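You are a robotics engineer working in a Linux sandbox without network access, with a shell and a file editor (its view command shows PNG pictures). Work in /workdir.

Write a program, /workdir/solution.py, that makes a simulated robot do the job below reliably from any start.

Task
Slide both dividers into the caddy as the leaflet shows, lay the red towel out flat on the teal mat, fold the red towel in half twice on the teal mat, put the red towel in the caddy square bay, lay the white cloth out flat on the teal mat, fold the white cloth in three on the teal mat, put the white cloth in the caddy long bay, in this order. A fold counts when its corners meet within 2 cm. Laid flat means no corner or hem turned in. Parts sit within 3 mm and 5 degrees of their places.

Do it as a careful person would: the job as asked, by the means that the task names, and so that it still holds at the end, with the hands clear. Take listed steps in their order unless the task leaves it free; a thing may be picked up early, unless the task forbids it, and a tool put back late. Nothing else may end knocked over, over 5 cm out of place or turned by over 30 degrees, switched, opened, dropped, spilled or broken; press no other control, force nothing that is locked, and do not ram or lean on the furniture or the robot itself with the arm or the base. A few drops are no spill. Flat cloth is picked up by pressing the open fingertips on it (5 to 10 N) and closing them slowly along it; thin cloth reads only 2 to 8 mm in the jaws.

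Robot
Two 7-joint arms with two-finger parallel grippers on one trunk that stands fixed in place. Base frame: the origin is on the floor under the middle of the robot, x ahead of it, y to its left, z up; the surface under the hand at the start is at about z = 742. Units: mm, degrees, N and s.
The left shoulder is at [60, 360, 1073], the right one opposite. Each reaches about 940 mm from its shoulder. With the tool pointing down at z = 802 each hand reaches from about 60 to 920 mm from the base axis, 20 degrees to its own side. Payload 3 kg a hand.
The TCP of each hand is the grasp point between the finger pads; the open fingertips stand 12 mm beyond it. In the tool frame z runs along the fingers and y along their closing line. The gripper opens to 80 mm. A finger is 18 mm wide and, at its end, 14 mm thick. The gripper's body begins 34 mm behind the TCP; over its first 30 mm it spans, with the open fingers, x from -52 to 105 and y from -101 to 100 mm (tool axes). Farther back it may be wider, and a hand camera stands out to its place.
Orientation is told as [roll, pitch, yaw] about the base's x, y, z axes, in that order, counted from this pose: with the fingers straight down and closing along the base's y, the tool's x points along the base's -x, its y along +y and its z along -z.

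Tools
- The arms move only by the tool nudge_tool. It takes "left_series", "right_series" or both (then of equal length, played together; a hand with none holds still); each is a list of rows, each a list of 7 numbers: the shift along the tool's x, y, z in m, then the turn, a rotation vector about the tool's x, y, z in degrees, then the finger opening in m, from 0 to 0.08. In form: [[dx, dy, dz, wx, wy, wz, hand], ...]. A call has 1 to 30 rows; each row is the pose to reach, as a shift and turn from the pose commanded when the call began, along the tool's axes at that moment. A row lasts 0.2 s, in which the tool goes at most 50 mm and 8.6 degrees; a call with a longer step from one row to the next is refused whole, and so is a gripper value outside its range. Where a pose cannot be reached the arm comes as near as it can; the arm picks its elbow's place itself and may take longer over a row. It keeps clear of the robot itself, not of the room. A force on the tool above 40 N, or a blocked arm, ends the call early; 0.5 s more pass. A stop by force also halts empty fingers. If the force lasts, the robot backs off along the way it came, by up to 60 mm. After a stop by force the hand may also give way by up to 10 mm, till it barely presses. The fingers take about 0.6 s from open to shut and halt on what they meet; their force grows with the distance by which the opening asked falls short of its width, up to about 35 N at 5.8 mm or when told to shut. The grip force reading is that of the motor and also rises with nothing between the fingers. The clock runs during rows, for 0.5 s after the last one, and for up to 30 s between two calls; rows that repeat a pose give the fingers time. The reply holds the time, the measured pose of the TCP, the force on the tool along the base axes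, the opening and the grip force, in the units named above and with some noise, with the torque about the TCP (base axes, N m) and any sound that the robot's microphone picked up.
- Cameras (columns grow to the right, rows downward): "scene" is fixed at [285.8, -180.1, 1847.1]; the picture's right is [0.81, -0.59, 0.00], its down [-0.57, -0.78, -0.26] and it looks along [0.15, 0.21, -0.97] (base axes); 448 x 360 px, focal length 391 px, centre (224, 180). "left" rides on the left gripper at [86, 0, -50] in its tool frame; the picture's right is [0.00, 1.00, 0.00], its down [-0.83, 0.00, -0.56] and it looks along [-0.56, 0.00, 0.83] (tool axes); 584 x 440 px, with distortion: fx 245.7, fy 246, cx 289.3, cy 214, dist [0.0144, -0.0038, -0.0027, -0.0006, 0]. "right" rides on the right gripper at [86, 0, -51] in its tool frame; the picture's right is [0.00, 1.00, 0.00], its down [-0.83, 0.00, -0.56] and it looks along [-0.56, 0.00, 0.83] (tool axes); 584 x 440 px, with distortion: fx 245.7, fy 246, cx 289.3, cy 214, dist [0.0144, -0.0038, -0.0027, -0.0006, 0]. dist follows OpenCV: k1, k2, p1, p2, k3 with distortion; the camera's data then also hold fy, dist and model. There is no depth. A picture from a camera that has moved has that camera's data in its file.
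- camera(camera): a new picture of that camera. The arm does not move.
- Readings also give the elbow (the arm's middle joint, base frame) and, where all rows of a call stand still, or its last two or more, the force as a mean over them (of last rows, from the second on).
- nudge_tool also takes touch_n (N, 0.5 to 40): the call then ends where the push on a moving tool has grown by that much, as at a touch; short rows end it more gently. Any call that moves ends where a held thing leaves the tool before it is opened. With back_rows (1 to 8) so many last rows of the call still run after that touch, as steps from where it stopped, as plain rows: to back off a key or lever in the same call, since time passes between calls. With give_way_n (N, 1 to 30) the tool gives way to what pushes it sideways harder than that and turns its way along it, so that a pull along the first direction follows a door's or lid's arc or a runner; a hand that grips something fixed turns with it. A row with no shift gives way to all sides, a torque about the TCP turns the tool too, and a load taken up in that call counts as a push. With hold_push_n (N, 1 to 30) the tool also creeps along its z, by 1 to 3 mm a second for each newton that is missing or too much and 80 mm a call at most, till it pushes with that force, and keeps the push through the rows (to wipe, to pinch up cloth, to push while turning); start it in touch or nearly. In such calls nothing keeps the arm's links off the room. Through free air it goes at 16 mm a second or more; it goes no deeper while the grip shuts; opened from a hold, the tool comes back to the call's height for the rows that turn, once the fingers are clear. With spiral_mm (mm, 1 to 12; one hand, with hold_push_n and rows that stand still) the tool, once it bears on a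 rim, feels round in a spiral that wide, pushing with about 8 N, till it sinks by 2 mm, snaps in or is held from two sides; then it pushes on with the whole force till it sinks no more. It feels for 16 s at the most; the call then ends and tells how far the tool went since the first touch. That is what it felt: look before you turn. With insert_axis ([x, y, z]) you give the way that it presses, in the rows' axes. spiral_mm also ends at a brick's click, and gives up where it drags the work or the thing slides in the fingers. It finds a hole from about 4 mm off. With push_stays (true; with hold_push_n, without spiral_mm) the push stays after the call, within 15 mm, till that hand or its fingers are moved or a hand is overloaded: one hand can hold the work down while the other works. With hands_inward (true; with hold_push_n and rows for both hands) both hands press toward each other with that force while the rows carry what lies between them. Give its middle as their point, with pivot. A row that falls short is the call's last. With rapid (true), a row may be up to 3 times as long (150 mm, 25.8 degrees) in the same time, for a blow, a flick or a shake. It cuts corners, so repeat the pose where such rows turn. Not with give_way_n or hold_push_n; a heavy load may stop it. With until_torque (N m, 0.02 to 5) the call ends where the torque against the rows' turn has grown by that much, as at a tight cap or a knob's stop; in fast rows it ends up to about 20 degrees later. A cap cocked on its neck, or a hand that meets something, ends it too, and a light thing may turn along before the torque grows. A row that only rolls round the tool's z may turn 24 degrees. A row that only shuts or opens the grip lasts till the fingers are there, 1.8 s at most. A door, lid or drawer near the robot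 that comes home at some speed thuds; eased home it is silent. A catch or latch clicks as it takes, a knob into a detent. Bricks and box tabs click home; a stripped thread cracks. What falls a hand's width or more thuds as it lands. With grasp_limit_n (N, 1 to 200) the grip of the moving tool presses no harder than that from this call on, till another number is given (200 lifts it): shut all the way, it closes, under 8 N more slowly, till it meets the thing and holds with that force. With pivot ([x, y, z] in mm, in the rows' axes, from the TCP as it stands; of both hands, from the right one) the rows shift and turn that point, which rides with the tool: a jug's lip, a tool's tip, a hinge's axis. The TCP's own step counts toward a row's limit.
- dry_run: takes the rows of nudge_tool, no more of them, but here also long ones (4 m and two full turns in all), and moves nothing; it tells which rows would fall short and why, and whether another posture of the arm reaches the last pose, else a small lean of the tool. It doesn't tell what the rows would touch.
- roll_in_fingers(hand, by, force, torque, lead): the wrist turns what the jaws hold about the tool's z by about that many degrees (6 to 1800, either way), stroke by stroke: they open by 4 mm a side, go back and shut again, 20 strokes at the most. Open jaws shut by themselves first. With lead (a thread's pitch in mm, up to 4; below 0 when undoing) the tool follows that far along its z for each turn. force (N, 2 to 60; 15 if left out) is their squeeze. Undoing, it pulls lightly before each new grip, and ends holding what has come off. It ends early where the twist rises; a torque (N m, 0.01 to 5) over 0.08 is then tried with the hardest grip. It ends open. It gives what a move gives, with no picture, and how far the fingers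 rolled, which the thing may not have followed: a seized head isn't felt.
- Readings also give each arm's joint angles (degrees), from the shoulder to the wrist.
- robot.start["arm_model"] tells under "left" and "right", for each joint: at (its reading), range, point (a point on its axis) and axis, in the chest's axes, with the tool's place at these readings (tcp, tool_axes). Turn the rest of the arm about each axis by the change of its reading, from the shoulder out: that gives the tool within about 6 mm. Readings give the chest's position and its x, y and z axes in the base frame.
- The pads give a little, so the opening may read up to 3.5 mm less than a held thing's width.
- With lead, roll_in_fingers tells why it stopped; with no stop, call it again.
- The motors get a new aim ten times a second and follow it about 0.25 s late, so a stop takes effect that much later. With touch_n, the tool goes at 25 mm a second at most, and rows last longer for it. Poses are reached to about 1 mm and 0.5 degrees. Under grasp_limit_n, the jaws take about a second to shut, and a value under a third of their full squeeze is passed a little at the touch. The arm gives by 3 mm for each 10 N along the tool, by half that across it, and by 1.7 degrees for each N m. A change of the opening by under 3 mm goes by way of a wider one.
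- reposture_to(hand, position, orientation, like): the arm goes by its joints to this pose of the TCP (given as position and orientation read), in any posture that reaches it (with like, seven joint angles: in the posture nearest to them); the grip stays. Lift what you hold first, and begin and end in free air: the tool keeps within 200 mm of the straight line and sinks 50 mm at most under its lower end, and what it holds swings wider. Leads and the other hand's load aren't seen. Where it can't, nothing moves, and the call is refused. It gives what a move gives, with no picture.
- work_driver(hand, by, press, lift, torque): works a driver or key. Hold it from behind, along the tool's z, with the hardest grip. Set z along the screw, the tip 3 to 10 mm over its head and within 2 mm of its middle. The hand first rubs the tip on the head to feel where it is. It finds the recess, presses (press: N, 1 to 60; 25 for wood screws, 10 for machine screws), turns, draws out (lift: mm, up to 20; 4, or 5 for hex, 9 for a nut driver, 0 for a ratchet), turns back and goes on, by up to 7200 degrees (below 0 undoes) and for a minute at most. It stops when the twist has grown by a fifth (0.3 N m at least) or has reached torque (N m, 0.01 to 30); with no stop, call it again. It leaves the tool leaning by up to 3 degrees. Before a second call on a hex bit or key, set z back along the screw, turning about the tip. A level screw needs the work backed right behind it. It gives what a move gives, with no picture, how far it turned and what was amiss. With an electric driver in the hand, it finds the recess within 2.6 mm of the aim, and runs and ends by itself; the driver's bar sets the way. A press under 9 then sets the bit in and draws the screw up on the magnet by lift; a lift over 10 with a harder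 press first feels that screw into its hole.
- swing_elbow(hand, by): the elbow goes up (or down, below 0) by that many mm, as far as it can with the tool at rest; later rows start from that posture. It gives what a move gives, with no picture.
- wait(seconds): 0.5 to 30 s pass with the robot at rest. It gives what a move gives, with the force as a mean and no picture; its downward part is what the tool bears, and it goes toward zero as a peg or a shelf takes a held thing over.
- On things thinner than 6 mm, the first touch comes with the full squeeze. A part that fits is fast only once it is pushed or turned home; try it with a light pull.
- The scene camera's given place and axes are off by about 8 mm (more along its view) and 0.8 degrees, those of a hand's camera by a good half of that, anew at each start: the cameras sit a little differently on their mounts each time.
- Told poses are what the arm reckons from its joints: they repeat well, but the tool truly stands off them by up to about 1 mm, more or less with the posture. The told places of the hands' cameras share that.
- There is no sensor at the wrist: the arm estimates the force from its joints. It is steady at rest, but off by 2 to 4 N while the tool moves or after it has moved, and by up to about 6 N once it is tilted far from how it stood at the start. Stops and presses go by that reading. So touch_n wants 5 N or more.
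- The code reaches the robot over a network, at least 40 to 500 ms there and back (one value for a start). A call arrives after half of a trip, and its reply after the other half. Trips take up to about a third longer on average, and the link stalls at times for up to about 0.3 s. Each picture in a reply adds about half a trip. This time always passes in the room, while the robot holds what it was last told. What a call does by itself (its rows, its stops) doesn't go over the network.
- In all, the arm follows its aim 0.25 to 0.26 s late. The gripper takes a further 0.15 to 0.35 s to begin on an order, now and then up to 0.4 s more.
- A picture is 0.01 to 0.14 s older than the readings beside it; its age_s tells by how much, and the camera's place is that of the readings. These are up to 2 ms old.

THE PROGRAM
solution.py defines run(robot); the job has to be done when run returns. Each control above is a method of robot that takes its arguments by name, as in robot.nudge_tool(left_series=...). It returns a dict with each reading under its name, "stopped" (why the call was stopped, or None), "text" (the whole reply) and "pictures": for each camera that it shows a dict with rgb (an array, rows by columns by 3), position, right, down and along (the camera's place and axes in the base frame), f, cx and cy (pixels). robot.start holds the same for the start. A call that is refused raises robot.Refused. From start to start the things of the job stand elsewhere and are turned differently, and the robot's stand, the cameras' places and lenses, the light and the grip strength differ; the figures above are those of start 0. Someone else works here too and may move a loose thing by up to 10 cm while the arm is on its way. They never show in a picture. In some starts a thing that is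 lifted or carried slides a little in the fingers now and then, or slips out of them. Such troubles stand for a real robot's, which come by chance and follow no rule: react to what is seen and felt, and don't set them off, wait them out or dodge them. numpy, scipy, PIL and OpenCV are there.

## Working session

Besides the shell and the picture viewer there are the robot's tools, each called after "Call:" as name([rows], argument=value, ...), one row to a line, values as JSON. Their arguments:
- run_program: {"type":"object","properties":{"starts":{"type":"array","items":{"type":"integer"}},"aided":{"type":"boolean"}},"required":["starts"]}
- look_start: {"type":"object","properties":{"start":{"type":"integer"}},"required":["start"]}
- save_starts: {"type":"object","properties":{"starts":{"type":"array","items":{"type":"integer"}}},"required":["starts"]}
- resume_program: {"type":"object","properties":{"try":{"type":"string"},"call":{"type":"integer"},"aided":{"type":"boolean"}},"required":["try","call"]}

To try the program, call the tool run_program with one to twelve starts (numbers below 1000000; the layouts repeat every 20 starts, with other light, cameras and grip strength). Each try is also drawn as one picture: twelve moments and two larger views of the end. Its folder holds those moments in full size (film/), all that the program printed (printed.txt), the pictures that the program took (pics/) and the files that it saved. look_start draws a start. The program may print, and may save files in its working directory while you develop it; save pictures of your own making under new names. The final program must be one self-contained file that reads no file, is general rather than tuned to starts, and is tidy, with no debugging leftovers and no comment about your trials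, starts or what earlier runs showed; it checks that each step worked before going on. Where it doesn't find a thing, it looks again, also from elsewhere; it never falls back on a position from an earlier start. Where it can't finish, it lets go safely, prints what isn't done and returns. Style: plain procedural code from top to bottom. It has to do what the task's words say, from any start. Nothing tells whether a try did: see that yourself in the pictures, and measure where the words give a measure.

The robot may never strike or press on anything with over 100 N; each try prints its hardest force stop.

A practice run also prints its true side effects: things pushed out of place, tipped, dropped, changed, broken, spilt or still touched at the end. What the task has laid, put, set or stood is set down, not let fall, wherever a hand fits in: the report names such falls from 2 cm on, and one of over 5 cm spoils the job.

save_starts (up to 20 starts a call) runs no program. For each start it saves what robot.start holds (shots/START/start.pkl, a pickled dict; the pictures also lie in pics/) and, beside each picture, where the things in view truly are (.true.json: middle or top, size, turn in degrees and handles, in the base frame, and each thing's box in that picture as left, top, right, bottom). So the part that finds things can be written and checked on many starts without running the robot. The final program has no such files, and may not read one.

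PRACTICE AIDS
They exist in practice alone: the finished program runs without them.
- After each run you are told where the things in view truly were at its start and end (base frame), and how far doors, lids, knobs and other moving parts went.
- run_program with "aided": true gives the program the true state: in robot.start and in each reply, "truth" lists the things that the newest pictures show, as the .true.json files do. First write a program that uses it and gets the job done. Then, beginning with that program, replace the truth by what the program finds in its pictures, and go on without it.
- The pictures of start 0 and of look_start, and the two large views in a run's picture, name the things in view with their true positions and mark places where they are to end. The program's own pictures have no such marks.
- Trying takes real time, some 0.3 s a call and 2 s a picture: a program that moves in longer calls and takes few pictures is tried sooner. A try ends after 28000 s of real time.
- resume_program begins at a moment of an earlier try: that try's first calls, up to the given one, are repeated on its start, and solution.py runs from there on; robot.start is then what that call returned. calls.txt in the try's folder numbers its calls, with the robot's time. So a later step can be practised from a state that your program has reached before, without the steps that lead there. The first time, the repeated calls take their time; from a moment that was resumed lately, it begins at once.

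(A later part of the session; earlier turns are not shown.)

View /workdir/v/b.png

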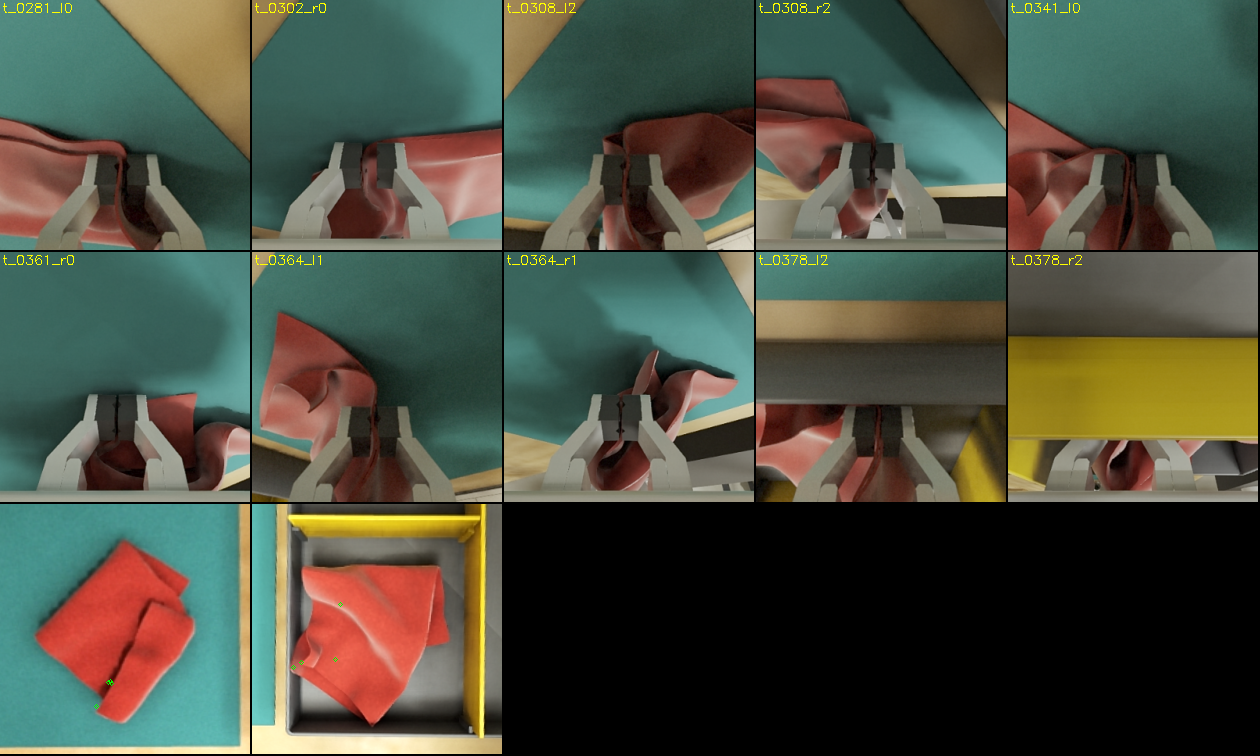

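```bash
cd /workdir/dev; ls -la; wc -l p*.py dbg.py
```

```text
total 436
drwxr-xr-x 2 agent agent  4096 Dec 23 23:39 .
drwxr-xr-x 9 agent agent  4096 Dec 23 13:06 ..
-rw-r--r-- 1 agent agent  2571 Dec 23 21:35 brief.py
-rw-r--r-- 1 agent agent  5339 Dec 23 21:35 dbg.py
-rw-r--r-- 1 agent agent   759 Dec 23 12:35 e1.py
-rw-r--r-- 1 agent agent  1734 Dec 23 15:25 e10.py
-rw-r--r-- 1 agent agent   626 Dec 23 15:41 e11.py
-rw-r--r-- 1 agent agent  1933 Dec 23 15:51 e12.py
-rw-r--r-- 1 agent agent   495 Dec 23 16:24 e13.py
-rw-r--r-- 1 agent agent  1018 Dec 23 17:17 e14.py
-rw-r--r-- 1 agent agent   645 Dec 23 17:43 e15.py
-rw-r--r-- 1 agent agent   681 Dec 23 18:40 e16.py
-rw-r--r-- 1 agent agent  1659 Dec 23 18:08 e16lib.py
-rw-r--r-- 1 agent agent   786 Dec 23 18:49 e17.py
-rw-r--r-- 1 agent agent  2220 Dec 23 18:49 e17lib.py
-rw-r--r-- 1 agent agent  1356 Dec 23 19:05 e18.py
-rw-r--r-- 1 agent agent   711 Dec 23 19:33 e19.py
-rw-r--r-- 1 agent agent   645 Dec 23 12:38 e2.py
-rw-r--r-- 1 agent agent   687 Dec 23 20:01 e20.py
-rw-r--r-- 1 agent agent   876 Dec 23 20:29 e21.py
-rw-r--r-- 1 agent agent  1723 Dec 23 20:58 e22.py
-rw-r--r-- 1 agent agent  1314 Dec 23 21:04 e23.py
-rw-r--r-- 1 agent agent  1777 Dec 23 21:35 e24.py
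-rw-r--r-- 1 agent agent  1761 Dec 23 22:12 e25.py
-rw-r--r-- 1 agent agent  1019 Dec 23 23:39 e26.py
-rw-r--r-- 1 agent agent  1747 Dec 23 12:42 e3.py
-rw-r--r-- 1 agent agent  1173 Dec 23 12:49 e4.py
-rw-r--r-- 1 agent agent   261 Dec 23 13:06 e5.py
-rw-r--r-- 1 agent agent  4244 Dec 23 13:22 e6.py
-rw-r--r-- 1 agent agent  1225 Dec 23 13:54 e7.py
-rw-r--r-- 1 agent agent   550 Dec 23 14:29 e8.py
-rw-r--r-- 1 agent agent  2293 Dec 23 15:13 e9.py
-rw-r--r-- 1 agent agent   360 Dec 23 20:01 ed.py
-rw-r--r-- 1 agent agent  4055 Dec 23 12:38 lib0.py
-rwxr-xr-x 1 agent agent   121 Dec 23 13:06 mk.sh
-rw-r--r-- 1 agent agent   775 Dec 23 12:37 mont.py
-rw-r--r-- 1 agent agent  1531 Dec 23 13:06 off.py
-rw-r--r-- 1 agent agent 13531 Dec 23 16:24 old_p60_a.txt
-rw-r--r-- 1 agent agent 14014 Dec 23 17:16 old_p60_b.txt
-rw-r--r-- 1 agent agent 17290 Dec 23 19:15 old_p60_c.txt
-rw-r--r-- 1 agent agent 21494 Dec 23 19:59 old_p60_d.txt
-rw-r--r-- 1 agent agent 22736 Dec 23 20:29 old_p60_e.txt
-rw-r--r-- 1 agent agent 25482 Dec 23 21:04 old_p60_f.txt
-rw-r--r-- 1 agent agent 26362 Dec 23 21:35 old_p60_g.txt
-rw-r--r-- 1 agent agent  1357 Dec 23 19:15 p00_head.py
-rw-r--r-- 1 agent agent  8457 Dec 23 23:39 p10_motion.py
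-rw-r--r-- 1 agent agent  7878 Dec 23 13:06 p20_vision.py
-rw-r--r-- 1 agent agent 10231 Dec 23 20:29 p30_survey.py
-rw-r--r-- 1 agent agent 15259 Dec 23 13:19 p40_dividers.py
-rw-r--r-- 1 agent agent  5998 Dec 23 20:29 p50_cloth_seeing.py
-rw-r--r-- 1 agent agent 30633 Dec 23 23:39 p60_cloth.py
-rw-r--r-- 1 agent agent  1366 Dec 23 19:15 sheet.py
-rw-r--r-- 1 agent agent   602 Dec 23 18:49 st16_4.py
-rw-r--r-- 1 agent agent   606 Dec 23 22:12 st27_9.py
-rw-r--r-- 1 agent agent   695 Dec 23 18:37 tp.py
-rw-r--r-- 1 agent agent   436 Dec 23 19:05 tp2.py
-rw-r--r-- 1 agent agent  1835 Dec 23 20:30 undefined.py
   38 p00_head.py
  204 p10_motion.py
  157 p20_vision.py
  221 p30_survey.py
  299 p40_dividers.py
   99 p50_cloth_seeing.py
  561 p60_cloth.py
   76 dbg.py
 1655 total
```

```bash
cd /workdir/dev; cat p00_head.py p10_motion.py
```

```text
"""Fit the dividers into the caddy, then flatten, fold and stow the towel and the cloth.

Lengths are in mm, angles in degrees, and everything is in the robot's base frame.
"""
import itertools
import math
import re

import cv2
import numpy as np
from scipy import ndimage
from scipy.optimize import least_squares
from scipy.spatial.transform import Rotation

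HANDS = ("left", "right")
SIDE = {"left": 1.0, "right": -1.0}
SHOULDER = {"left": np.array([60.0, 360.0]), "right": np.array([60.0, -360.0])}
REACH = 795.0                      # level reach from a shoulder with the tool pointing down
TIP = 12.0                         # the fingertips stand this far beyond the TCP
CAMERA_AT = np.array([86.0, 0.0, -50.0])
UP = np.array([0.0, 0.0, 1.0])

SURFACE = 742.0                    # about the height of the work surface, until it is measured
MAT_SIZE = (340.0, 320.0)
MAT_THICKNESS = 2.0
MAT_TINT = np.array([0.477, 1.0, 0.951])
CADDY_SIZE, CADDY_HEIGHT, CADDY_WALL = 304.0, 40.0, 4.0
LONG_SLOT, SHORT_SLOT = -24.0, 45.0        # how far the slots lie from the caddy's middle, in its own axes
DIVIDER_LENGTH = {"long": 294.0, "short": 168.0}
DIVIDER_HEIGHT, DIVIDER_THICKNESS = 50.0, 4.0
CLOTH_SIDE = 260.0
CLOTH_NAME = {"red": "red towel", "white": "white cloth"}

STATE = {}


class Trouble(Exception):
    """A step did not come out as it should."""


# ---------------------------------------------------------------- moving the hands

def turned(yaw=0.0, pitch=0.0, roll=0.0):
    """Tool axes for these angles, counted from the pose with the fingers straight down."""
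    return Rotation.from_euler("xyz", [roll, pitch, yaw], degrees=True).as_matrix() @ np.diag([-1.0, 1.0, -1.0])


def unit(vector):
    return np.asarray(vector, float) / max(np.linalg.norm(vector), 1e-9)


def heading(vector):
    return math.degrees(math.atan2(vector[1], vector[0]))


def towards(angle):
    return np.array([math.cos(math.radians(angle)), math.sin(math.radians(angle))])


def across(vector):
    """The level vector turned a quarter turn to the left."""
    return np.array([-vector[1], vector[0]])


def wrapped(angle, middle=0.0, period=360.0):
    return (angle - middle + period / 2) % period - period / 2 + middle


def at(xy, z):
    return np.array([xy[0], xy[1], z], float)


def other(hand):
    return "right" if hand == "left" else "left"


def stretch_to(hand, point):
    return np.linalg.norm(np.asarray(point)[:2] - SHOULDER[hand])


def nearer_hand(point):
    return min(HANDS, key=lambda hand: stretch_to(hand, point))


def position(hand):
    return np.array(STATE["reading"][hand + "_position"], float)


def axes(hand):
    roll, pitch, yaw = STATE["reading"][hand + "_orientation"]
    return turned(yaw, pitch, roll)


def force(hand):
    return np.array(STATE["reading"][hand + "_wrist_force"], float)


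def opening(hand):
    return STATE["reading"][hand + "_grip_width"]


def holding(hand):
    return STATE["grip"][hand] == 0 and opening(hand) > 0.8


def play(paths, **options):
    """Run each hand through its list of (position, axes, opening); returns why it stopped, or None."""
    count = max(len(path) for path in paths.values())
    for first in range(0, count, 30):
        series = {}
        for hand, path in paths.items():
            origin, frame = position(hand), axes(hand)
            part = (list(path) + [path[-1]] * (count - len(path)))[first:first + 30]
            series[hand + "_series"] = [
                [float(v) for v in (*(frame.T @ (place - origin) / 1000),
                                    *Rotation.from_matrix(frame.T @ pose).as_rotvec(degrees=True),
                                    min(grip, 80.0) / 1000)]
                for place, pose, grip in part]
            STATE["grip"][hand] = part[-1][2]
        try:
            STATE["reading"] = STATE["robot"].nudge_tool(**series, **options)
        except STATE["robot"].Refused as refusal:
            return f"a hand fell short of its path ({refusal})"
        watch_arm()  #D
        if STATE["reading"]["stopped"]:
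            return STATE["reading"]["stopped"]
    return None


def yaw_and_lean(hand, pose):
    """Split tool axes into a turn about the vertical, within the wrist's range, and the lean that remains."""
    x, y, z, w = Rotation.from_matrix(pose @ turned().T).as_quat()
    yaw = wrapped(2 * math.degrees(math.atan2(z, w)), -70 * SIDE[hand])
    return yaw, Rotation.from_matrix(turned(yaw).T @ pose).as_rotvec(degrees=True)


def route(goals, step, rest):
    """Paths that take the hands through their waypoints together, with a soft start and end.

    goals maps a hand to a waypoint (position, axes, opening) or to a list of them; None keeps a value.
    """
    tracks = {}
    for hand, points in goals.items():
        place, pose, grip = position(hand), axes(hand), STATE["grip"][hand]
        track = [np.hstack([place, *yaw_and_lean(hand, pose), grip])]
        for point in points if isinstance(points, list) else [points]:
            point = tuple(point) + (None,) * (3 - len(point))
            place, pose, grip = (old if new is None else new for old, new in zip((place, pose, grip), point))
            track.append(np.hstack([place, *yaw_and_lean(hand, pose), grip]))
        tracks[hand] = np.array(track)
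    legs = np.max([np.maximum(np.linalg.norm(np.diff(t[:, :3], axis=0), axis=1) / step,
                              np.hypot(np.diff(t[:, 3]), np.linalg.norm(np.diff(t[:, 4:7], axis=0), axis=1)) / 7.2)
                   for t in tracks.values()], axis=0) + 1e-3
    marks = np.concatenate([[0.0], np.cumsum(legs)])
    strides = np.ones(math.ceil(marks[-1]) + 1)
    strides[[0, -1]] = 0.5
    moments = np.concatenate([np.cumsum(strides) / strides.sum() * marks[-1], [marks[-1]] * rest])
    paths = {}
    for hand, track in tracks.items():
        rows = np.column_stack([np.interp(moments, marks, track[:, k]) for k in range(7)])
        grips = track[np.clip(np.searchsorted(marks, moments), 1, len(marks) - 1), 7]
        paths[hand] = [(row[:3], turned(row[3]) @ Rotation.from_rotvec(row[4:], degrees=True).as_matrix(), grip)
                       for row, grip in zip(rows, grips)]
    return paths


def move(goals, step=42.0, rest=0, **options):
    """Take the hands through their waypoints, going on where cloth that brushes off an open hand ends a call."""
    paths = route(goals, step, rest)
    for _ in range(4):
        why = play(paths, **options)
        if why: log("STOP", why[:120])  #D
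        if not why or "left the tool" not in why:
            break
        reached = int(np.argmin(sum(np.linalg.norm([row[0] - position(hand) for row in path], axis=1) for hand, path in paths.items())))
        paths = {hand: path[reached:] for hand, path in paths.items()}
    return why


def elbow_offset(hand):
    """How far the elbow has swung outward from the upright plane through the shoulder and the wrist."""
    wrist = position(hand) - 200 * axes(hand)[:, 2]
    return SIDE[hand] * (np.array(STATE["reading"][hand + "_elbow"])[:2] - SHOULDER[hand]) @ across(unit(wrist[:2] - SHOULDER[hand]))


def raise_elbow(hand):
    """Bring back an elbow that has swung aside, where it might meet the wall or the other arm."""
    if abs(elbow_offset(hand)) > (70 if hand == "left" else 110):
        was = elbow_offset(hand)  #D
        STATE["reading"] = STATE["robot"].swing_elbow(hand=hand, by=200)
        log("elbow!", hand, was, elbow_offset(hand), [int(a) for a in STATE["reading"][hand + "_joint angles"]])  #D


def go(goals, **options):
    """Move through free air, and make sure that the hands got there."""
    for _ in range(2):
        why = move(goals, **options)
        if why:
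            raise Trouble(why)
        for hand in goals:
            raise_elbow(hand)
        goals = {hand: points[-1] if isinstance(points, list) else points for hand, points in goals.items()}
        if all(np.linalg.norm(position(hand) - point[0]) < 8 for hand, point in goals.items()):
            return
    show("NOT THERE"); log(goals, STATE["reading"]["text"][:400])  #D
    raise Trouble("a hand did not get to its place")


def swing(hand, place, pose):
    """Take an empty hand a long way by its joints, ending with the elbow upright over the arm's own line."""
    stretch, turn = stretch_to(hand, place), -SIDE[hand] * heading(place[:2] - SHOULDER[hand])
    like = [turn, np.interp(stretch, (350, 800), (-28, 55)), 0, np.interp(stretch, (350, 800), (155, 50)), 0, 65,
            turn + SIDE[hand] * yaw_and_lean(hand, pose)[0]]
    try:
        STATE["reading"] = STATE["robot"].reposture_to(
            hand=hand, position=place.tolist(), like=[float(angle) for angle in like],
            orientation=Rotation.from_matrix(pose @ turned().T).as_euler("xyz", degrees=True).tolist())
        log("swung", hand, [int(a) for a in STATE["reading"][hand + "_joint angles"]], STATE["reading"]["stopped"] or "")  #D
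    except STATE["robot"].Refused as refusal:
        log("REFUSED", hand, place, str(refusal)[:200])  #D
        pass


def settle(hand, place, pose):
    """Bring a hand to a pose as exactly as the arm allows."""
    for _ in range(4):
        why = move({hand: (place, pose)}, step=15.0, rest=1)
        if why:
            raise Trouble(why)
        if np.linalg.norm(position(hand) - place) < 0.35 and Rotation.from_matrix(axes(hand).T @ pose).magnitude() < 0.003:
            return


def set_grip(grips, rows=1):
    """Open or shut the fingers with the hands at rest."""
    return play({hand: [(position(hand), axes(hand), grip)] * rows for hand, grip in grips.items()})


def camera_pose(spot, yaw=0.0, pitch=20.0, roll=0.0):
    """The waypoint that brings a hand's camera to the spot."""
    pose = turned(yaw, pitch, roll)
    return np.asarray(spot, float) - pose @ CAMERA_AT, pose
```

```bash
cd /workdir/dev; cat p60_cloth.py | head -420
```

```text
# ---------------------------------------------------------------- handling cloth
# A grip is a dict of the tool's axes and of where the TCP stands with the fingers open (start) and shut (end).
TUNE = dict(push=9, rounds=7, bite=(34, 30, 40, 42), rise=(2, 2.5, 2.8, 3.6), both=0, first='left', roll=(2.4, 2.9, 2.0, 3.0), tilt=10, over=0, prefer=0, drop=40, foldh=18, flip=0,
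            hshare=0.45, hturn=-4, zover=-8, stowh=24, fall=1, zshare=0.345, shots=0, insets=(13, 14), stow=1, good=0.92)
SLANT = 45.0                       # the doubled towel lies at this angle, so that the hands can stand side by side for both folds


def over_mat(xy, height):
    """The place for the TCP that has the fingertips this high over the mat's level."""
    return at(xy, STATE["mat"]["z"] + TIP + height)


def from_mat(xy):
    """How far ahead of the mat's middle and how far left of it a point is."""
    return (xy - on_mat(0, 0)) @ np.column_stack([towards(mat_heading()), across(towards(mat_heading()))])


def work_place():
    """The middle of a cloth that is laid out: a little to the left, which keeps the right hand off the caddy."""
    return on_mat(-18, 16)


def easy_yaw(hand, closing):
    """The yaw, easiest on the wrist, that has the fingers close along this direction."""
    return wrapped(heading(closing) + 90, -45 * SIDE[hand], 180)


def upright(hand, yaw, gap=CLOTH_SIDE):
    """Tool axes for work on the mat: the camera lifted a little, or the right hand leaning away where the left one is close."""
    leans = (-5, 0, 0, 8) if hand == "left" else (-16, -13, -13, 7)
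    return turned(yaw, np.interp(gap, (96, 106, 135, 200), leans))


def leaning(pose, way, angle):
    """The tool axes with the hand leant over towards this direction."""
    return Rotation.from_rotvec(angle * at(across(way), 0), degrees=True).as_matrix() @ pose


def on_cloth(border, points):
    return all(cv2.pointPolygonTest(border.astype(np.float32), tuple(point), False) > 0 for point in points)


def surface_grip(border, tip, closing, wide=44.0):
    """A pinch of the top layer, as near to a tip of the outline as both open fingertips stand on the cloth; or None."""
    feet = np.array([a * (wide / 2 + 13) * closing + b * 10 * across(closing) for a in (-1, 1) for b in (-1, 1)])
    shifts = np.array(list(itertools.product(np.arange(-66, 67, 3.0), repeat=2)))
    for shift in shifts[np.argsort(np.linalg.norm(shifts, axis=1))]:
        if on_cloth(border, tip + shift + feet):
            return {"start": tip + shift, "end": tip + shift, "wide": wide, "bite": 32.0}
    return None


def edge_grip(border, point, inward, yaw, layers=1, breadth=8.0):
    """A pinch of all layers at the edge near a point: one fingertip holds the cloth down, the other sweeps the edge up to it."""
    bite, lead = TUNE["bite"][layers - 1], 13.0
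    offsets = (border - point) @ np.column_stack([inward, across(inward)])
    lanes = [offsets[(np.abs(offsets[:, 1] - lane) < 1.5) & (np.abs(offsets[:, 0]) < 40), 0] for lane in (-breadth, 0, breadth)]
    if not all(len(lane) for lane in lanes):
        return None
    edge = [lane.min() for lane in lanes]
    pad = point + (np.median(edge) + bite) * inward
    wide = min(bite + lead + np.median(edge) - min(edge), 78.0)
    if not on_cloth(border, [pad + a * inward + b * across(inward) for a in (0, 12) for b in (-breadth, breadth)]):
        return None
    start = pad - wide / 2 * inward
    return {"start": start, "end": pad + 2 * inward, "wide": wide, "bite": bite, "pad": pad,
            "pose": leaning(turned(yaw), inward, -TUNE["roll"][layers - 1])}


def scoop_grip(edge, inward, pose, bite=30.0, lead=12.0, wide=70.0, rise=2.5, most=7.0):
    """A pinch of all layers: one fingertip scrapes along the mat and rucks the edge up, then the other closes in on the ruck."""
    rows = []
    for push, gap in ([(push, wide) for push in np.linspace(-lead, bite - 8, int((lead + bite - 8) / 4) + 1)]
                      + [(bite - 8 * gap / wide, gap) for gap in np.linspace(wide, 0, 13)]):
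        lean = min(math.degrees(math.asin(rise / (gap / 2 + 14))), most)
        rows.append((edge + (push + gap / 2) * inward, leaning(pose, inward, -lean), gap))
    return {"start": rows[0][0], "end": rows[-1][0], "wide": wide, "bite": bite, "pose": rows[0][1], "rows": rows, "pad": 0}


def corner_grip(hand, border, tip, inward, turn):
    """An edge pinch as near to a corner as there is room for the fingertips and, if it can be, for the hand; or None."""
    sideways = -SIDE[hand] * across(towards(turn))
    grips = [grip for inset in range(16, 40, 2)
             if (grip := edge_grip(border, tip + inset * sideways, inward, turn - 90 * SIDE[hand]))]
    return max(grips, key=lambda grip: in_reach(hand, grip), default=None)


def edge_point(border, through, outward):
    """Where a line through a point leaves the outline, in this direction."""
    offsets = (border - through) @ np.column_stack([outward, across(outward)])
    lane = offsets[np.abs(offsets[:, 1]) < 4, 0]
    if not len(lane):
        raise Trouble("the cloth has an odd shape")
    return through + lane.max() * outward


def hover_over(grips):
    """Bring the open hands over their grips from outside, leant away from a near shoulder so that no elbow swings aside."""
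    hovers = {}
    for hand, grip in grips.items():
        between = grip["start"] - (grips[other(hand)]["start"] if len(grips) == 2 else position(other(hand))[:2])
        spot = grip["start"] + unit(between) * max(210 - np.linalg.norm(between), 0) / 2
        lean = np.interp(stretch_to(hand, spot), (350, 450), (22, 0))
        hovers[hand] = [(over_mat(xy, height), leaning(grip["pose"], unit(spot - SHOULDER[hand]), share * lean), grip["wide"])
                        for xy, height, share in ((spot, 150, 1.0), (spot, 90, 0.9), (grip["start"], 36, 0.2))]
    lift_clear(grips)
    for hand, points in hovers.items():
        swing(hand, *points[0][:2])
    go({hand: points[:2] for hand, points in hovers.items()})
    go({hand: points[2] for hand, points in hovers.items()}, step=25.0, rest=1)


def press_through(rows, push):
    """Keep the fingertips pressed on the cloth through these rows of (point, axes, opening), going on after a stop."""
    for _ in range(5):
        why = play({hand: [(at(xy, position(hand)[2]), pose, grip) for xy, pose, grip in each[:1] * 5 + each]
                    for hand, each in rows.items()}, hold_push_n=push)
        if not why:
            return
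        show("JOLT", list(rows))  #D
        row = re.search(r"row (\d+)", why)
        done = max(int(row.group(1)) - 7, 0) if row else 0
        rows = {hand: each[min(done, len(each) - 1):] for hand, each in rows.items()}
        push = max(push - 1.0, 6.0)


def pinch(grips):
    """Press the open fingertips on the cloth, close them slowly along it, and raise it a little; an empty hand tries again."""
    hover_over(grips)
    empty = grips
    for _ in range(3):
        move({hand: (over_mat(grip["start"], 7), grip["pose"]) for hand, grip in empty.items()}, step=5.0, touch_n=12)
        shares = [*np.linspace(0, 1, int(max(grip["wide"] for grip in empty.values()) / 4) + 1), 1, 1]
        press_through({hand: grip["rows"] + grip["rows"][-1:] * 2 if "rows" in grip else [(grip["start"] + share * (grip["end"] - grip["start"]), grip["pose"], (1 - share) * grip["wide"])
                              for share in shares] for hand, grip in empty.items()}, TUNE["push"])
        set_grip({hand: 0.0 for hand in empty})
        show("pinched", list(empty))  #D
        if TUNE["shots"]: [shot(h, "t_%04d_%s0" % (STATE["reading"]["time"], h[0])) for h in empty]  #D
        move({hand: (position(hand) + 10 * UP, None, 0.0) for hand in empty}, step=4.0, rest=2)
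        log("raised", *[opening(hand) for hand in empty], "edge" if all("pad" in g for g in grips.values()) else "face")  #D
        empty = {hand: grip for hand, grip in empty.items() if not holding(hand)}
        if not empty:
            return
        move({hand: (over_mat(grip["start"], 24), None, grip["wide"]) for hand, grip in empty.items()}, step=10.0, rest=3)
    release(grips)
    raise Trouble("the fingers did not catch the cloth")


def carry(goals, step=24.0, rest=0):
    """Move with cloth in the fingers."""
    why = move(goals, step, rest)
    if not all(holding(hand) for hand in goals):
        raise Trouble("the cloth slipped out of the fingers")
    if why:
        raise Trouble(why)


def release(hands, wide=28.0):
    """Open the fingers and draw them back out of the cloth."""
    set_grip({hand: wide for hand in hands})
    move({hand: (position(hand) - 75 * axes(hand)[:, 2],) for hand in hands}, step=16.0)


def drop_edge(hands, way, wide=56.0):
    """Let a trailed edge fall forward: the leading finger opens away from it while the other stays."""
    play({hand: [(position(hand) + at(share * wide / 2 * way, 0), axes(hand), wide) for share in (0, 0.1, 0.3, 0.55, 0.8, 0.95)]
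          for hand in hands})


def side_by_side(middle, gap, height, turn):
    """Waypoints for both hands, this far apart about a point, with their cameras outward."""
    return {hand: (over_mat(middle + SIDE[hand] * gap / 2 * across(towards(turn)), height), upright(hand, turn - 90 * SIDE[hand], gap))
            for hand in HANDS}


def together(*steps):
    return {hand: [step[hand] for step in steps] for hand in HANDS}


def hands_gap():
    return np.linalg.norm(position("left") - position("right"))


def drag(hand, grip, end, height):
    """Pinch the cloth and trail it straight to a point."""
    park(other(hand))
    pinch({hand: grip})
    way = unit(end - grip["end"])
    carry({hand: [(over_mat(grip["end"] + 12 * way, height),), (over_mat(end - 12 * way, height),), (over_mat(end, 10),)]}, rest=1)
    release([hand], 44.0)


def pinch_pair(grips):
    """Make two edge pinches side by side; where they lie close, the left hand goes first and leans away."""
    between = grips["left"]["end"] - grips["right"]["end"]
    if np.linalg.norm(between) > 165 or TUNE["both"]:
        pinch(grips)
        return
    first = TUNE["first"]
    park(other(first))
    pinch({first: grips[first]})
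    pose = turned(yaw_and_lean(first, grips[first]["pose"])[0], -18)
    carry({first: (at(grips[first]["end"] + 2 * SIDE[first] * unit(between), STATE["mat"]["z"] + 12) - TIP * pose[:, 2], pose)}, step=8.0)
    pinch({other(first): grips[other(first)]})


def shake():
    """Shake out the hanging cloth."""
    play({hand: [(position(hand) + rise * UP, axes(hand), 0.0) for rise in (60, -10, 90, -10, 90, -10, 0, 0)] for hand in HANDS}, rapid=True)


def lay_out(hem):
    """Lift the cloth by the two corners of a hem, draw the hem straight, and trail the cloth onto the mat."""
    turn, grips = hem["turn"], hem["grips"]
    (pinch_pair if hem["by edge"] else pinch)(grips)
    way = -towards(mat_heading()) * np.sign(hem["inward"] @ towards(turn))
    if TUNE["flip"] and hem["by edge"] and way[0] > 0: way = -way
    end = work_place() + (CLOTH_SIDE / 2 - grips["left"]["bite"] + 4) * way + 14 * towards(mat_heading())
    if not hem["by edge"]:
        end = end + 35 * across(towards(mat_heading()))
    start, gap = end - 228 * way, hands_gap()
    held = (position("left") + position("right"))[:2] / 2
    lifted, wider = held + 75 * hem["inward"], max(gap, 150.0)
    carry(together(side_by_side(held + 45 * hem["inward"], gap, 55, turn), side_by_side(lifted, gap, 130, turn)), step=30.0)
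    for share in (0.3, 0.65, 1.0):
        carry(side_by_side(lifted + (start - lifted) * share, wider, 130 + 130 * share ** 0.5, turn + (mat_heading() - turn) * share), step=30.0)
        raise_elbow("left")
    move(side_by_side(start, CLOTH_SIDE - 18, 260, mat_heading()), step=4.0, touch_n=6)
    gap = hands_gap() - 7
    log("gap", gap)  #D
    carry(side_by_side(start, gap, 260, mat_heading()))
    shake()
    low = TUNE["drop"] if hem["by edge"] else 6
    steps = [(-226, 232), (-25, max(low, 44)), (6, max(low, 24)), (2, low)]
    carry(together(*[side_by_side(end + ahead * way, gap, height, mat_heading()) for ahead, height in steps]), step=22.0, rest=1)
    if hem["by edge"]:
        drop_edge(HANDS, way)
    else:
        set_grip({hand: 10.0 for hand in HANDS}, 2)
        press_through({hand: [(position(hand)[:2] + 24 * share * way, axes(hand), 10 + 44 * share) for share in [*np.linspace(0, 1, 9), 1, 1]]
                       for hand in HANDS}, 5.0)
    release(HANDS, 56.0)
    return way


def draw_smooth(cloth, way):
    """Press on the two corners on this side and slide the cloth a little that way, which unrolls a hem tucked under at the other."""
    corners, (ahead, left) = square_corners(cloth), cloth_axes(cloth)
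    grips = {hand: dict(face_grip(corners[np.sign(way @ ahead), SIDE[hand]] - 36 * way - 30 * SIDE[hand] * left,
                                  upright(hand, heading(ahead) - 90 * SIDE[hand])), wide=6.0) for hand in HANDS}
    hover_over(grips)
    move({hand: (over_mat(grip["start"], 7), grip["pose"]) for hand, grip in grips.items()}, step=5.0, touch_n=12)
    press_through({hand: [(grip["start"] + share * (32 * way + 2 * SIDE[hand] * left), grip["pose"], 6.0) for share in np.linspace(0, 1, 9)]
                   for hand, grip in grips.items()}, 6.0)
    lift_clear(HANDS)
    return cloth["middle"] + 28 * way


def in_reach(hand, grip):
    """Whether the hand can make this grip, with its body clear of the dividers and of what stands behind the mat."""
    dividers = [plate_point(plate, along, 0, DIVIDER_HEIGHT / 2) for plate in map(seated_plate, DIVIDER_LENGTH)
                for along in np.linspace(-plate["length"] / 2, plate["length"] / 2, 25)]
    x, y, z = ((dividers - over_mat(grip["start"], 0)) @ grip["pose"]).T
    touching = (z < -31) & (x > -54) & (x < 108) & (np.abs(y) < np.where(x < 36, 104, 45))
    ahead, left = from_mat(grip["start"])
    behind = max(from_mat((over_mat(grip["start"], 0) + grip["pose"] @ [x, y, 0])[:2])[0] for x in (-40, 40) for y in (-100, 100))
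    return (stretch_to(hand, grip["start"]) < REACH - 10 and not touching.any() and ahead > -175
            and behind < (236 if left < 290 else 280))


def grips_for(border, ends, inward, turn):
    """Grips for the two corners of a hem: at the edge where both hands have room to stand upright, else on the cloth's face."""
    yaws = {hand: turn - 90 * SIDE[hand] for hand in HANDS}
    grips = {hand: corner_grip(hand, border, ends[hand]["tip"], inward, turn) for hand in HANDS}
    if all(grips.values()) and np.linalg.norm(grips["left"]["end"] - grips["right"]["end"]) > 118:
        return grips, True
    grips = {hand: surface_grip(border, ends[hand]["tip"], inward) for hand in HANDS}
    gap = np.linalg.norm(grips["left"]["end"] - grips["right"]["end"]) if all(grips.values()) else 0.0
    if gap < 100:
        return None, False
    return {hand: dict(grips[hand], pose=upright(hand, yaws[hand], gap)) for hand in HANDS}, False


def best_hem(cloth, trailed):
    """The two corners most likely to be the ends of one hem that both hands can take, with a mark for how doubtful that is.

    trailed is the direction in which the cloth was last drawn; the hem that came last then is the likeliest to be clean.
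    """
    border, hems = cloth["border"], []
    for first, second in itertools.permutations(corners_of(cloth), 2):
        chord = second["tip"] - first["tip"]
        length, inward = np.linalg.norm(chord), across(unit(chord))
        turn = wrapped(heading(chord) - 90, 10, 180)
        if not 0.48 * CLOTH_SIDE < length < 1.06 * CLOTH_SIDE or not -48 < turn < 68:
            continue
        between = np.roll(border, -first["index"], axis=0)[:(second["index"] - first["index"]) % len(border)]
        bulge = (between - first["tip"]) @ inward
        doubt = (first["flaw"] + second["flaw"] + abs(length - CLOTH_SIDE + 10) / 30 + max(-bulge.min() - 4, 0) / 10
                 + max(bulge.max() - 12, 0) / 20 + abs(turn) / 60 - inward @ trailed)
        if doubt > 16:
            continue
        ends = dict(zip(HANDS, sorted((first, second), key=lambda corner: -corner["tip"] @ across(towards(turn)))))
        grips, by_edge = grips_for(border, ends, inward, turn)
        if grips:
            doubt += sum(max(np.linalg.norm(grips[hand]["end"] - ends[hand]["tip"]) - 42, 0) for hand in HANDS) / 15
            doubt += 2.5 * (cloth["area"] > 0.7 * CLOTH_SIDE ** 2 and inward @ towards(mat_heading()) > 0)
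            hems.append({"grips": grips, "by edge": by_edge, "ends": ends, "turn": turn, "inward": inward, "doubt": doubt})
    return min(hems, key=lambda hem: hem["doubt"], default=None)


def haul(cloth, hem):
    """Slide the whole cloth, with this hem trailing, to where both hands reach its corners; returns its new middle."""
    shifts = [(length + 2 * abs(angle), length, towards(heading(hem["inward"]) + angle + TUNE["hturn"]))
              for length in range(0, 260, 10) for angle in range(-180, 180, 10)]
    for _, length, way in sorted(shifts, key=lambda shift: shift[0]):
        shift = (length + 40) * way
        places = from_mat(cloth["border"] + shift)
        if (places[:, 0].min() > -165 and places[:, 1].min() > -150 and places[:, 1].max() < 358
                and all(in_reach(hand, dict(grip, start=grip["start"] + length * way)) for hand, grip in hem["grips"].items())):
            spot = TUNE["hshare"] * hem["ends"]["left"]["tip"] + (1 - TUNE["hshare"]) * hem["ends"]["right"]["tip"] + 60 * hem["inward"]
            grip = surface_grip(cloth["border"], spot, hem["inward"])
            for hand in sorted(HANDS, key=lambda each: stretch_to(each, spot)):
                if grip and in_reach(hand, dict(grip, pose=turned(easy_yaw(hand, hem["inward"])))):
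                    log("FETCH", grip["end"], shift, hand)  #D
                    drag(hand, dict(grip, pose=turned(easy_yaw(hand, hem["inward"]))), grip["end"] + shift, 12)
                    return cloth["middle"] + shift
    return trail_corner(cloth)


def trail_corner(cloth):
    """Trail the cloth across the mat by its best corner on the far right."""
    corner = max(corners_of(cloth), key=lambda corner: corner["tip"] @ towards(mat_heading() - 50) - 15 * corner["flaw"])
    log("DRAW", corner["tip"], corner["flaw"])  #D
    closing = across(corner["inward"])
    grip = surface_grip(cloth["border"], corner["tip"], closing)
    hand = "left" if grip["end"][1] > 60 else "right"
    drag(hand, dict(grip, pose=upright(hand, easy_yaw(hand, closing))), on_mat(55, -115), 25)
    return on_mat(0, 0)


def cloth_axes(cloth, slant=0.0):
    """The directions of a squarely laid cloth's edges that point away from the robot and to its left."""
    ahead = towards(wrapped(cloth["angle"], mat_heading() + slant, 90))
    return ahead, across(ahead)


def square_corners(cloth, slant=0.0):
    """The corners of a squarely laid cloth, by (far or near, left or right) as 1 or -1."""
    ahead, left = cloth_axes(cloth, slant)
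    return {(a, b): cloth["border"][np.argmax(cloth["border"] @ (a * ahead + b * left))] for a in (1, -1) for b in (1, -1)}


def lies_flat(cloth, slack):
    corners = square_corners(cloth)
    sides = [np.linalg.norm(corners[a, b] - corners[b, -a]) for a, b in corners]
    log("sides", np.array(sides), cloth["area"])  #D
    return min(sides) > CLOTH_SIDE - 30 and cloth["gap"] < 23 and cloth["area"] > (TUNE["good"] - 0.02 * slack) * CLOTH_SIDE ** 2


def flatten(colour, near):
    trailed, laid, slack = np.array([TUNE["prefer"], 0.0]), False, 0
    for done in range(TUNE["rounds"]):
        cloth = see_cloth(colour, near)
        near = cloth["middle"]
        dcloth(colour, cloth)  #D
        if lies_flat(cloth, slack) and np.linalg.norm(near - work_place()) < 35:
            return cloth
        hem = best_hem(cloth, trailed)
        beyond = [hand for hand in HANDS if hem and not in_reach(hand, hem["grips"][hand])]
        try:
            if laid and cloth["area"] > 0.8 * CLOTH_SIDE ** 2 and cloth["gap"] < 35:
                log("SMOOTH")  #D
                laid, slack = False, slack + 1
                near = draw_smooth(cloth, -unit(trailed))
            elif not hem:
                near = trail_corner(cloth)
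            elif beyond:
                trailed = 2 * hem["inward"]
                near = haul(cloth, hem)
            else:
                log("LAY", hem["grips"]["left"]["end"], hem["grips"]["right"]["end"], hem["turn"], hem["doubt"], hem["by edge"])  #D
                trailed, laid = 1.5 * lay_out(hem), hem["by edge"]
                near = work_place()
        except Trouble as trouble:
            print(f"{CLOTH_NAME[colour]}: {trouble}")
            log("TROUBLE", trouble); show()  #D
            let_go()
    cloth = see_cloth(colour, near); dcloth(colour, cloth)  #D
    if cloth["area"] > 0.84 * CLOTH_SIDE ** 2: return cloth  #D
    raise Trouble(f"the {CLOTH_NAME[colour]} does not lie flat")


def crease_spot(cloth, side, way, share):
    """A point just inside the edge on this side, so far along it in this direction, and the end of that edge."""
    through = cloth["middle"] + (CLOTH_SIDE / 2 - 35) * side
    first, last = (edge_point(cloth["border"], through, each) for each in (-way, way))
    spot = edge_point(cloth["border"], first + share * (last - first), side) - 17 * side
    return spot, spot + (1 - share) * (last - first)


def face_grip(spot, pose):
    return {"start": spot, "end": spot, "wide": 44.0, "pose": pose}


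def fold_in_half(cloth):
    """Lift the cloth along its middle until both halves hang, and trail it slantwise onto the mat."""
    ahead, left = cloth_axes(cloth)
    pinch({hand: face_grip(crease_spot(cloth, SIDE[hand] * left, ahead, 0.5)[0], upright(hand, heading(ahead) - 90 * SIDE[hand]))
           for hand in HANDS})
    gap, turn = hands_gap() + 2, mat_heading() + SLANT - 90
    way = towards(turn)
    end = work_place() + 64 * way
    carry(together(side_by_side(cloth["middle"], gap, 80, heading(ahead)), side_by_side(cloth["middle"] - 30 * ahead, gap, 140, heading(ahead)),
                   side_by_side(end - 150 * way, gap, 140, turn)), step=18.0, rest=1)
    carry(together(*[side_by_side(end - back * way, gap, height, turn) for back, height in ((145, 130), (20, 16), (0, 7))]), step=18.0, rest=1)
    release(HANDS)
    return work_place()
```

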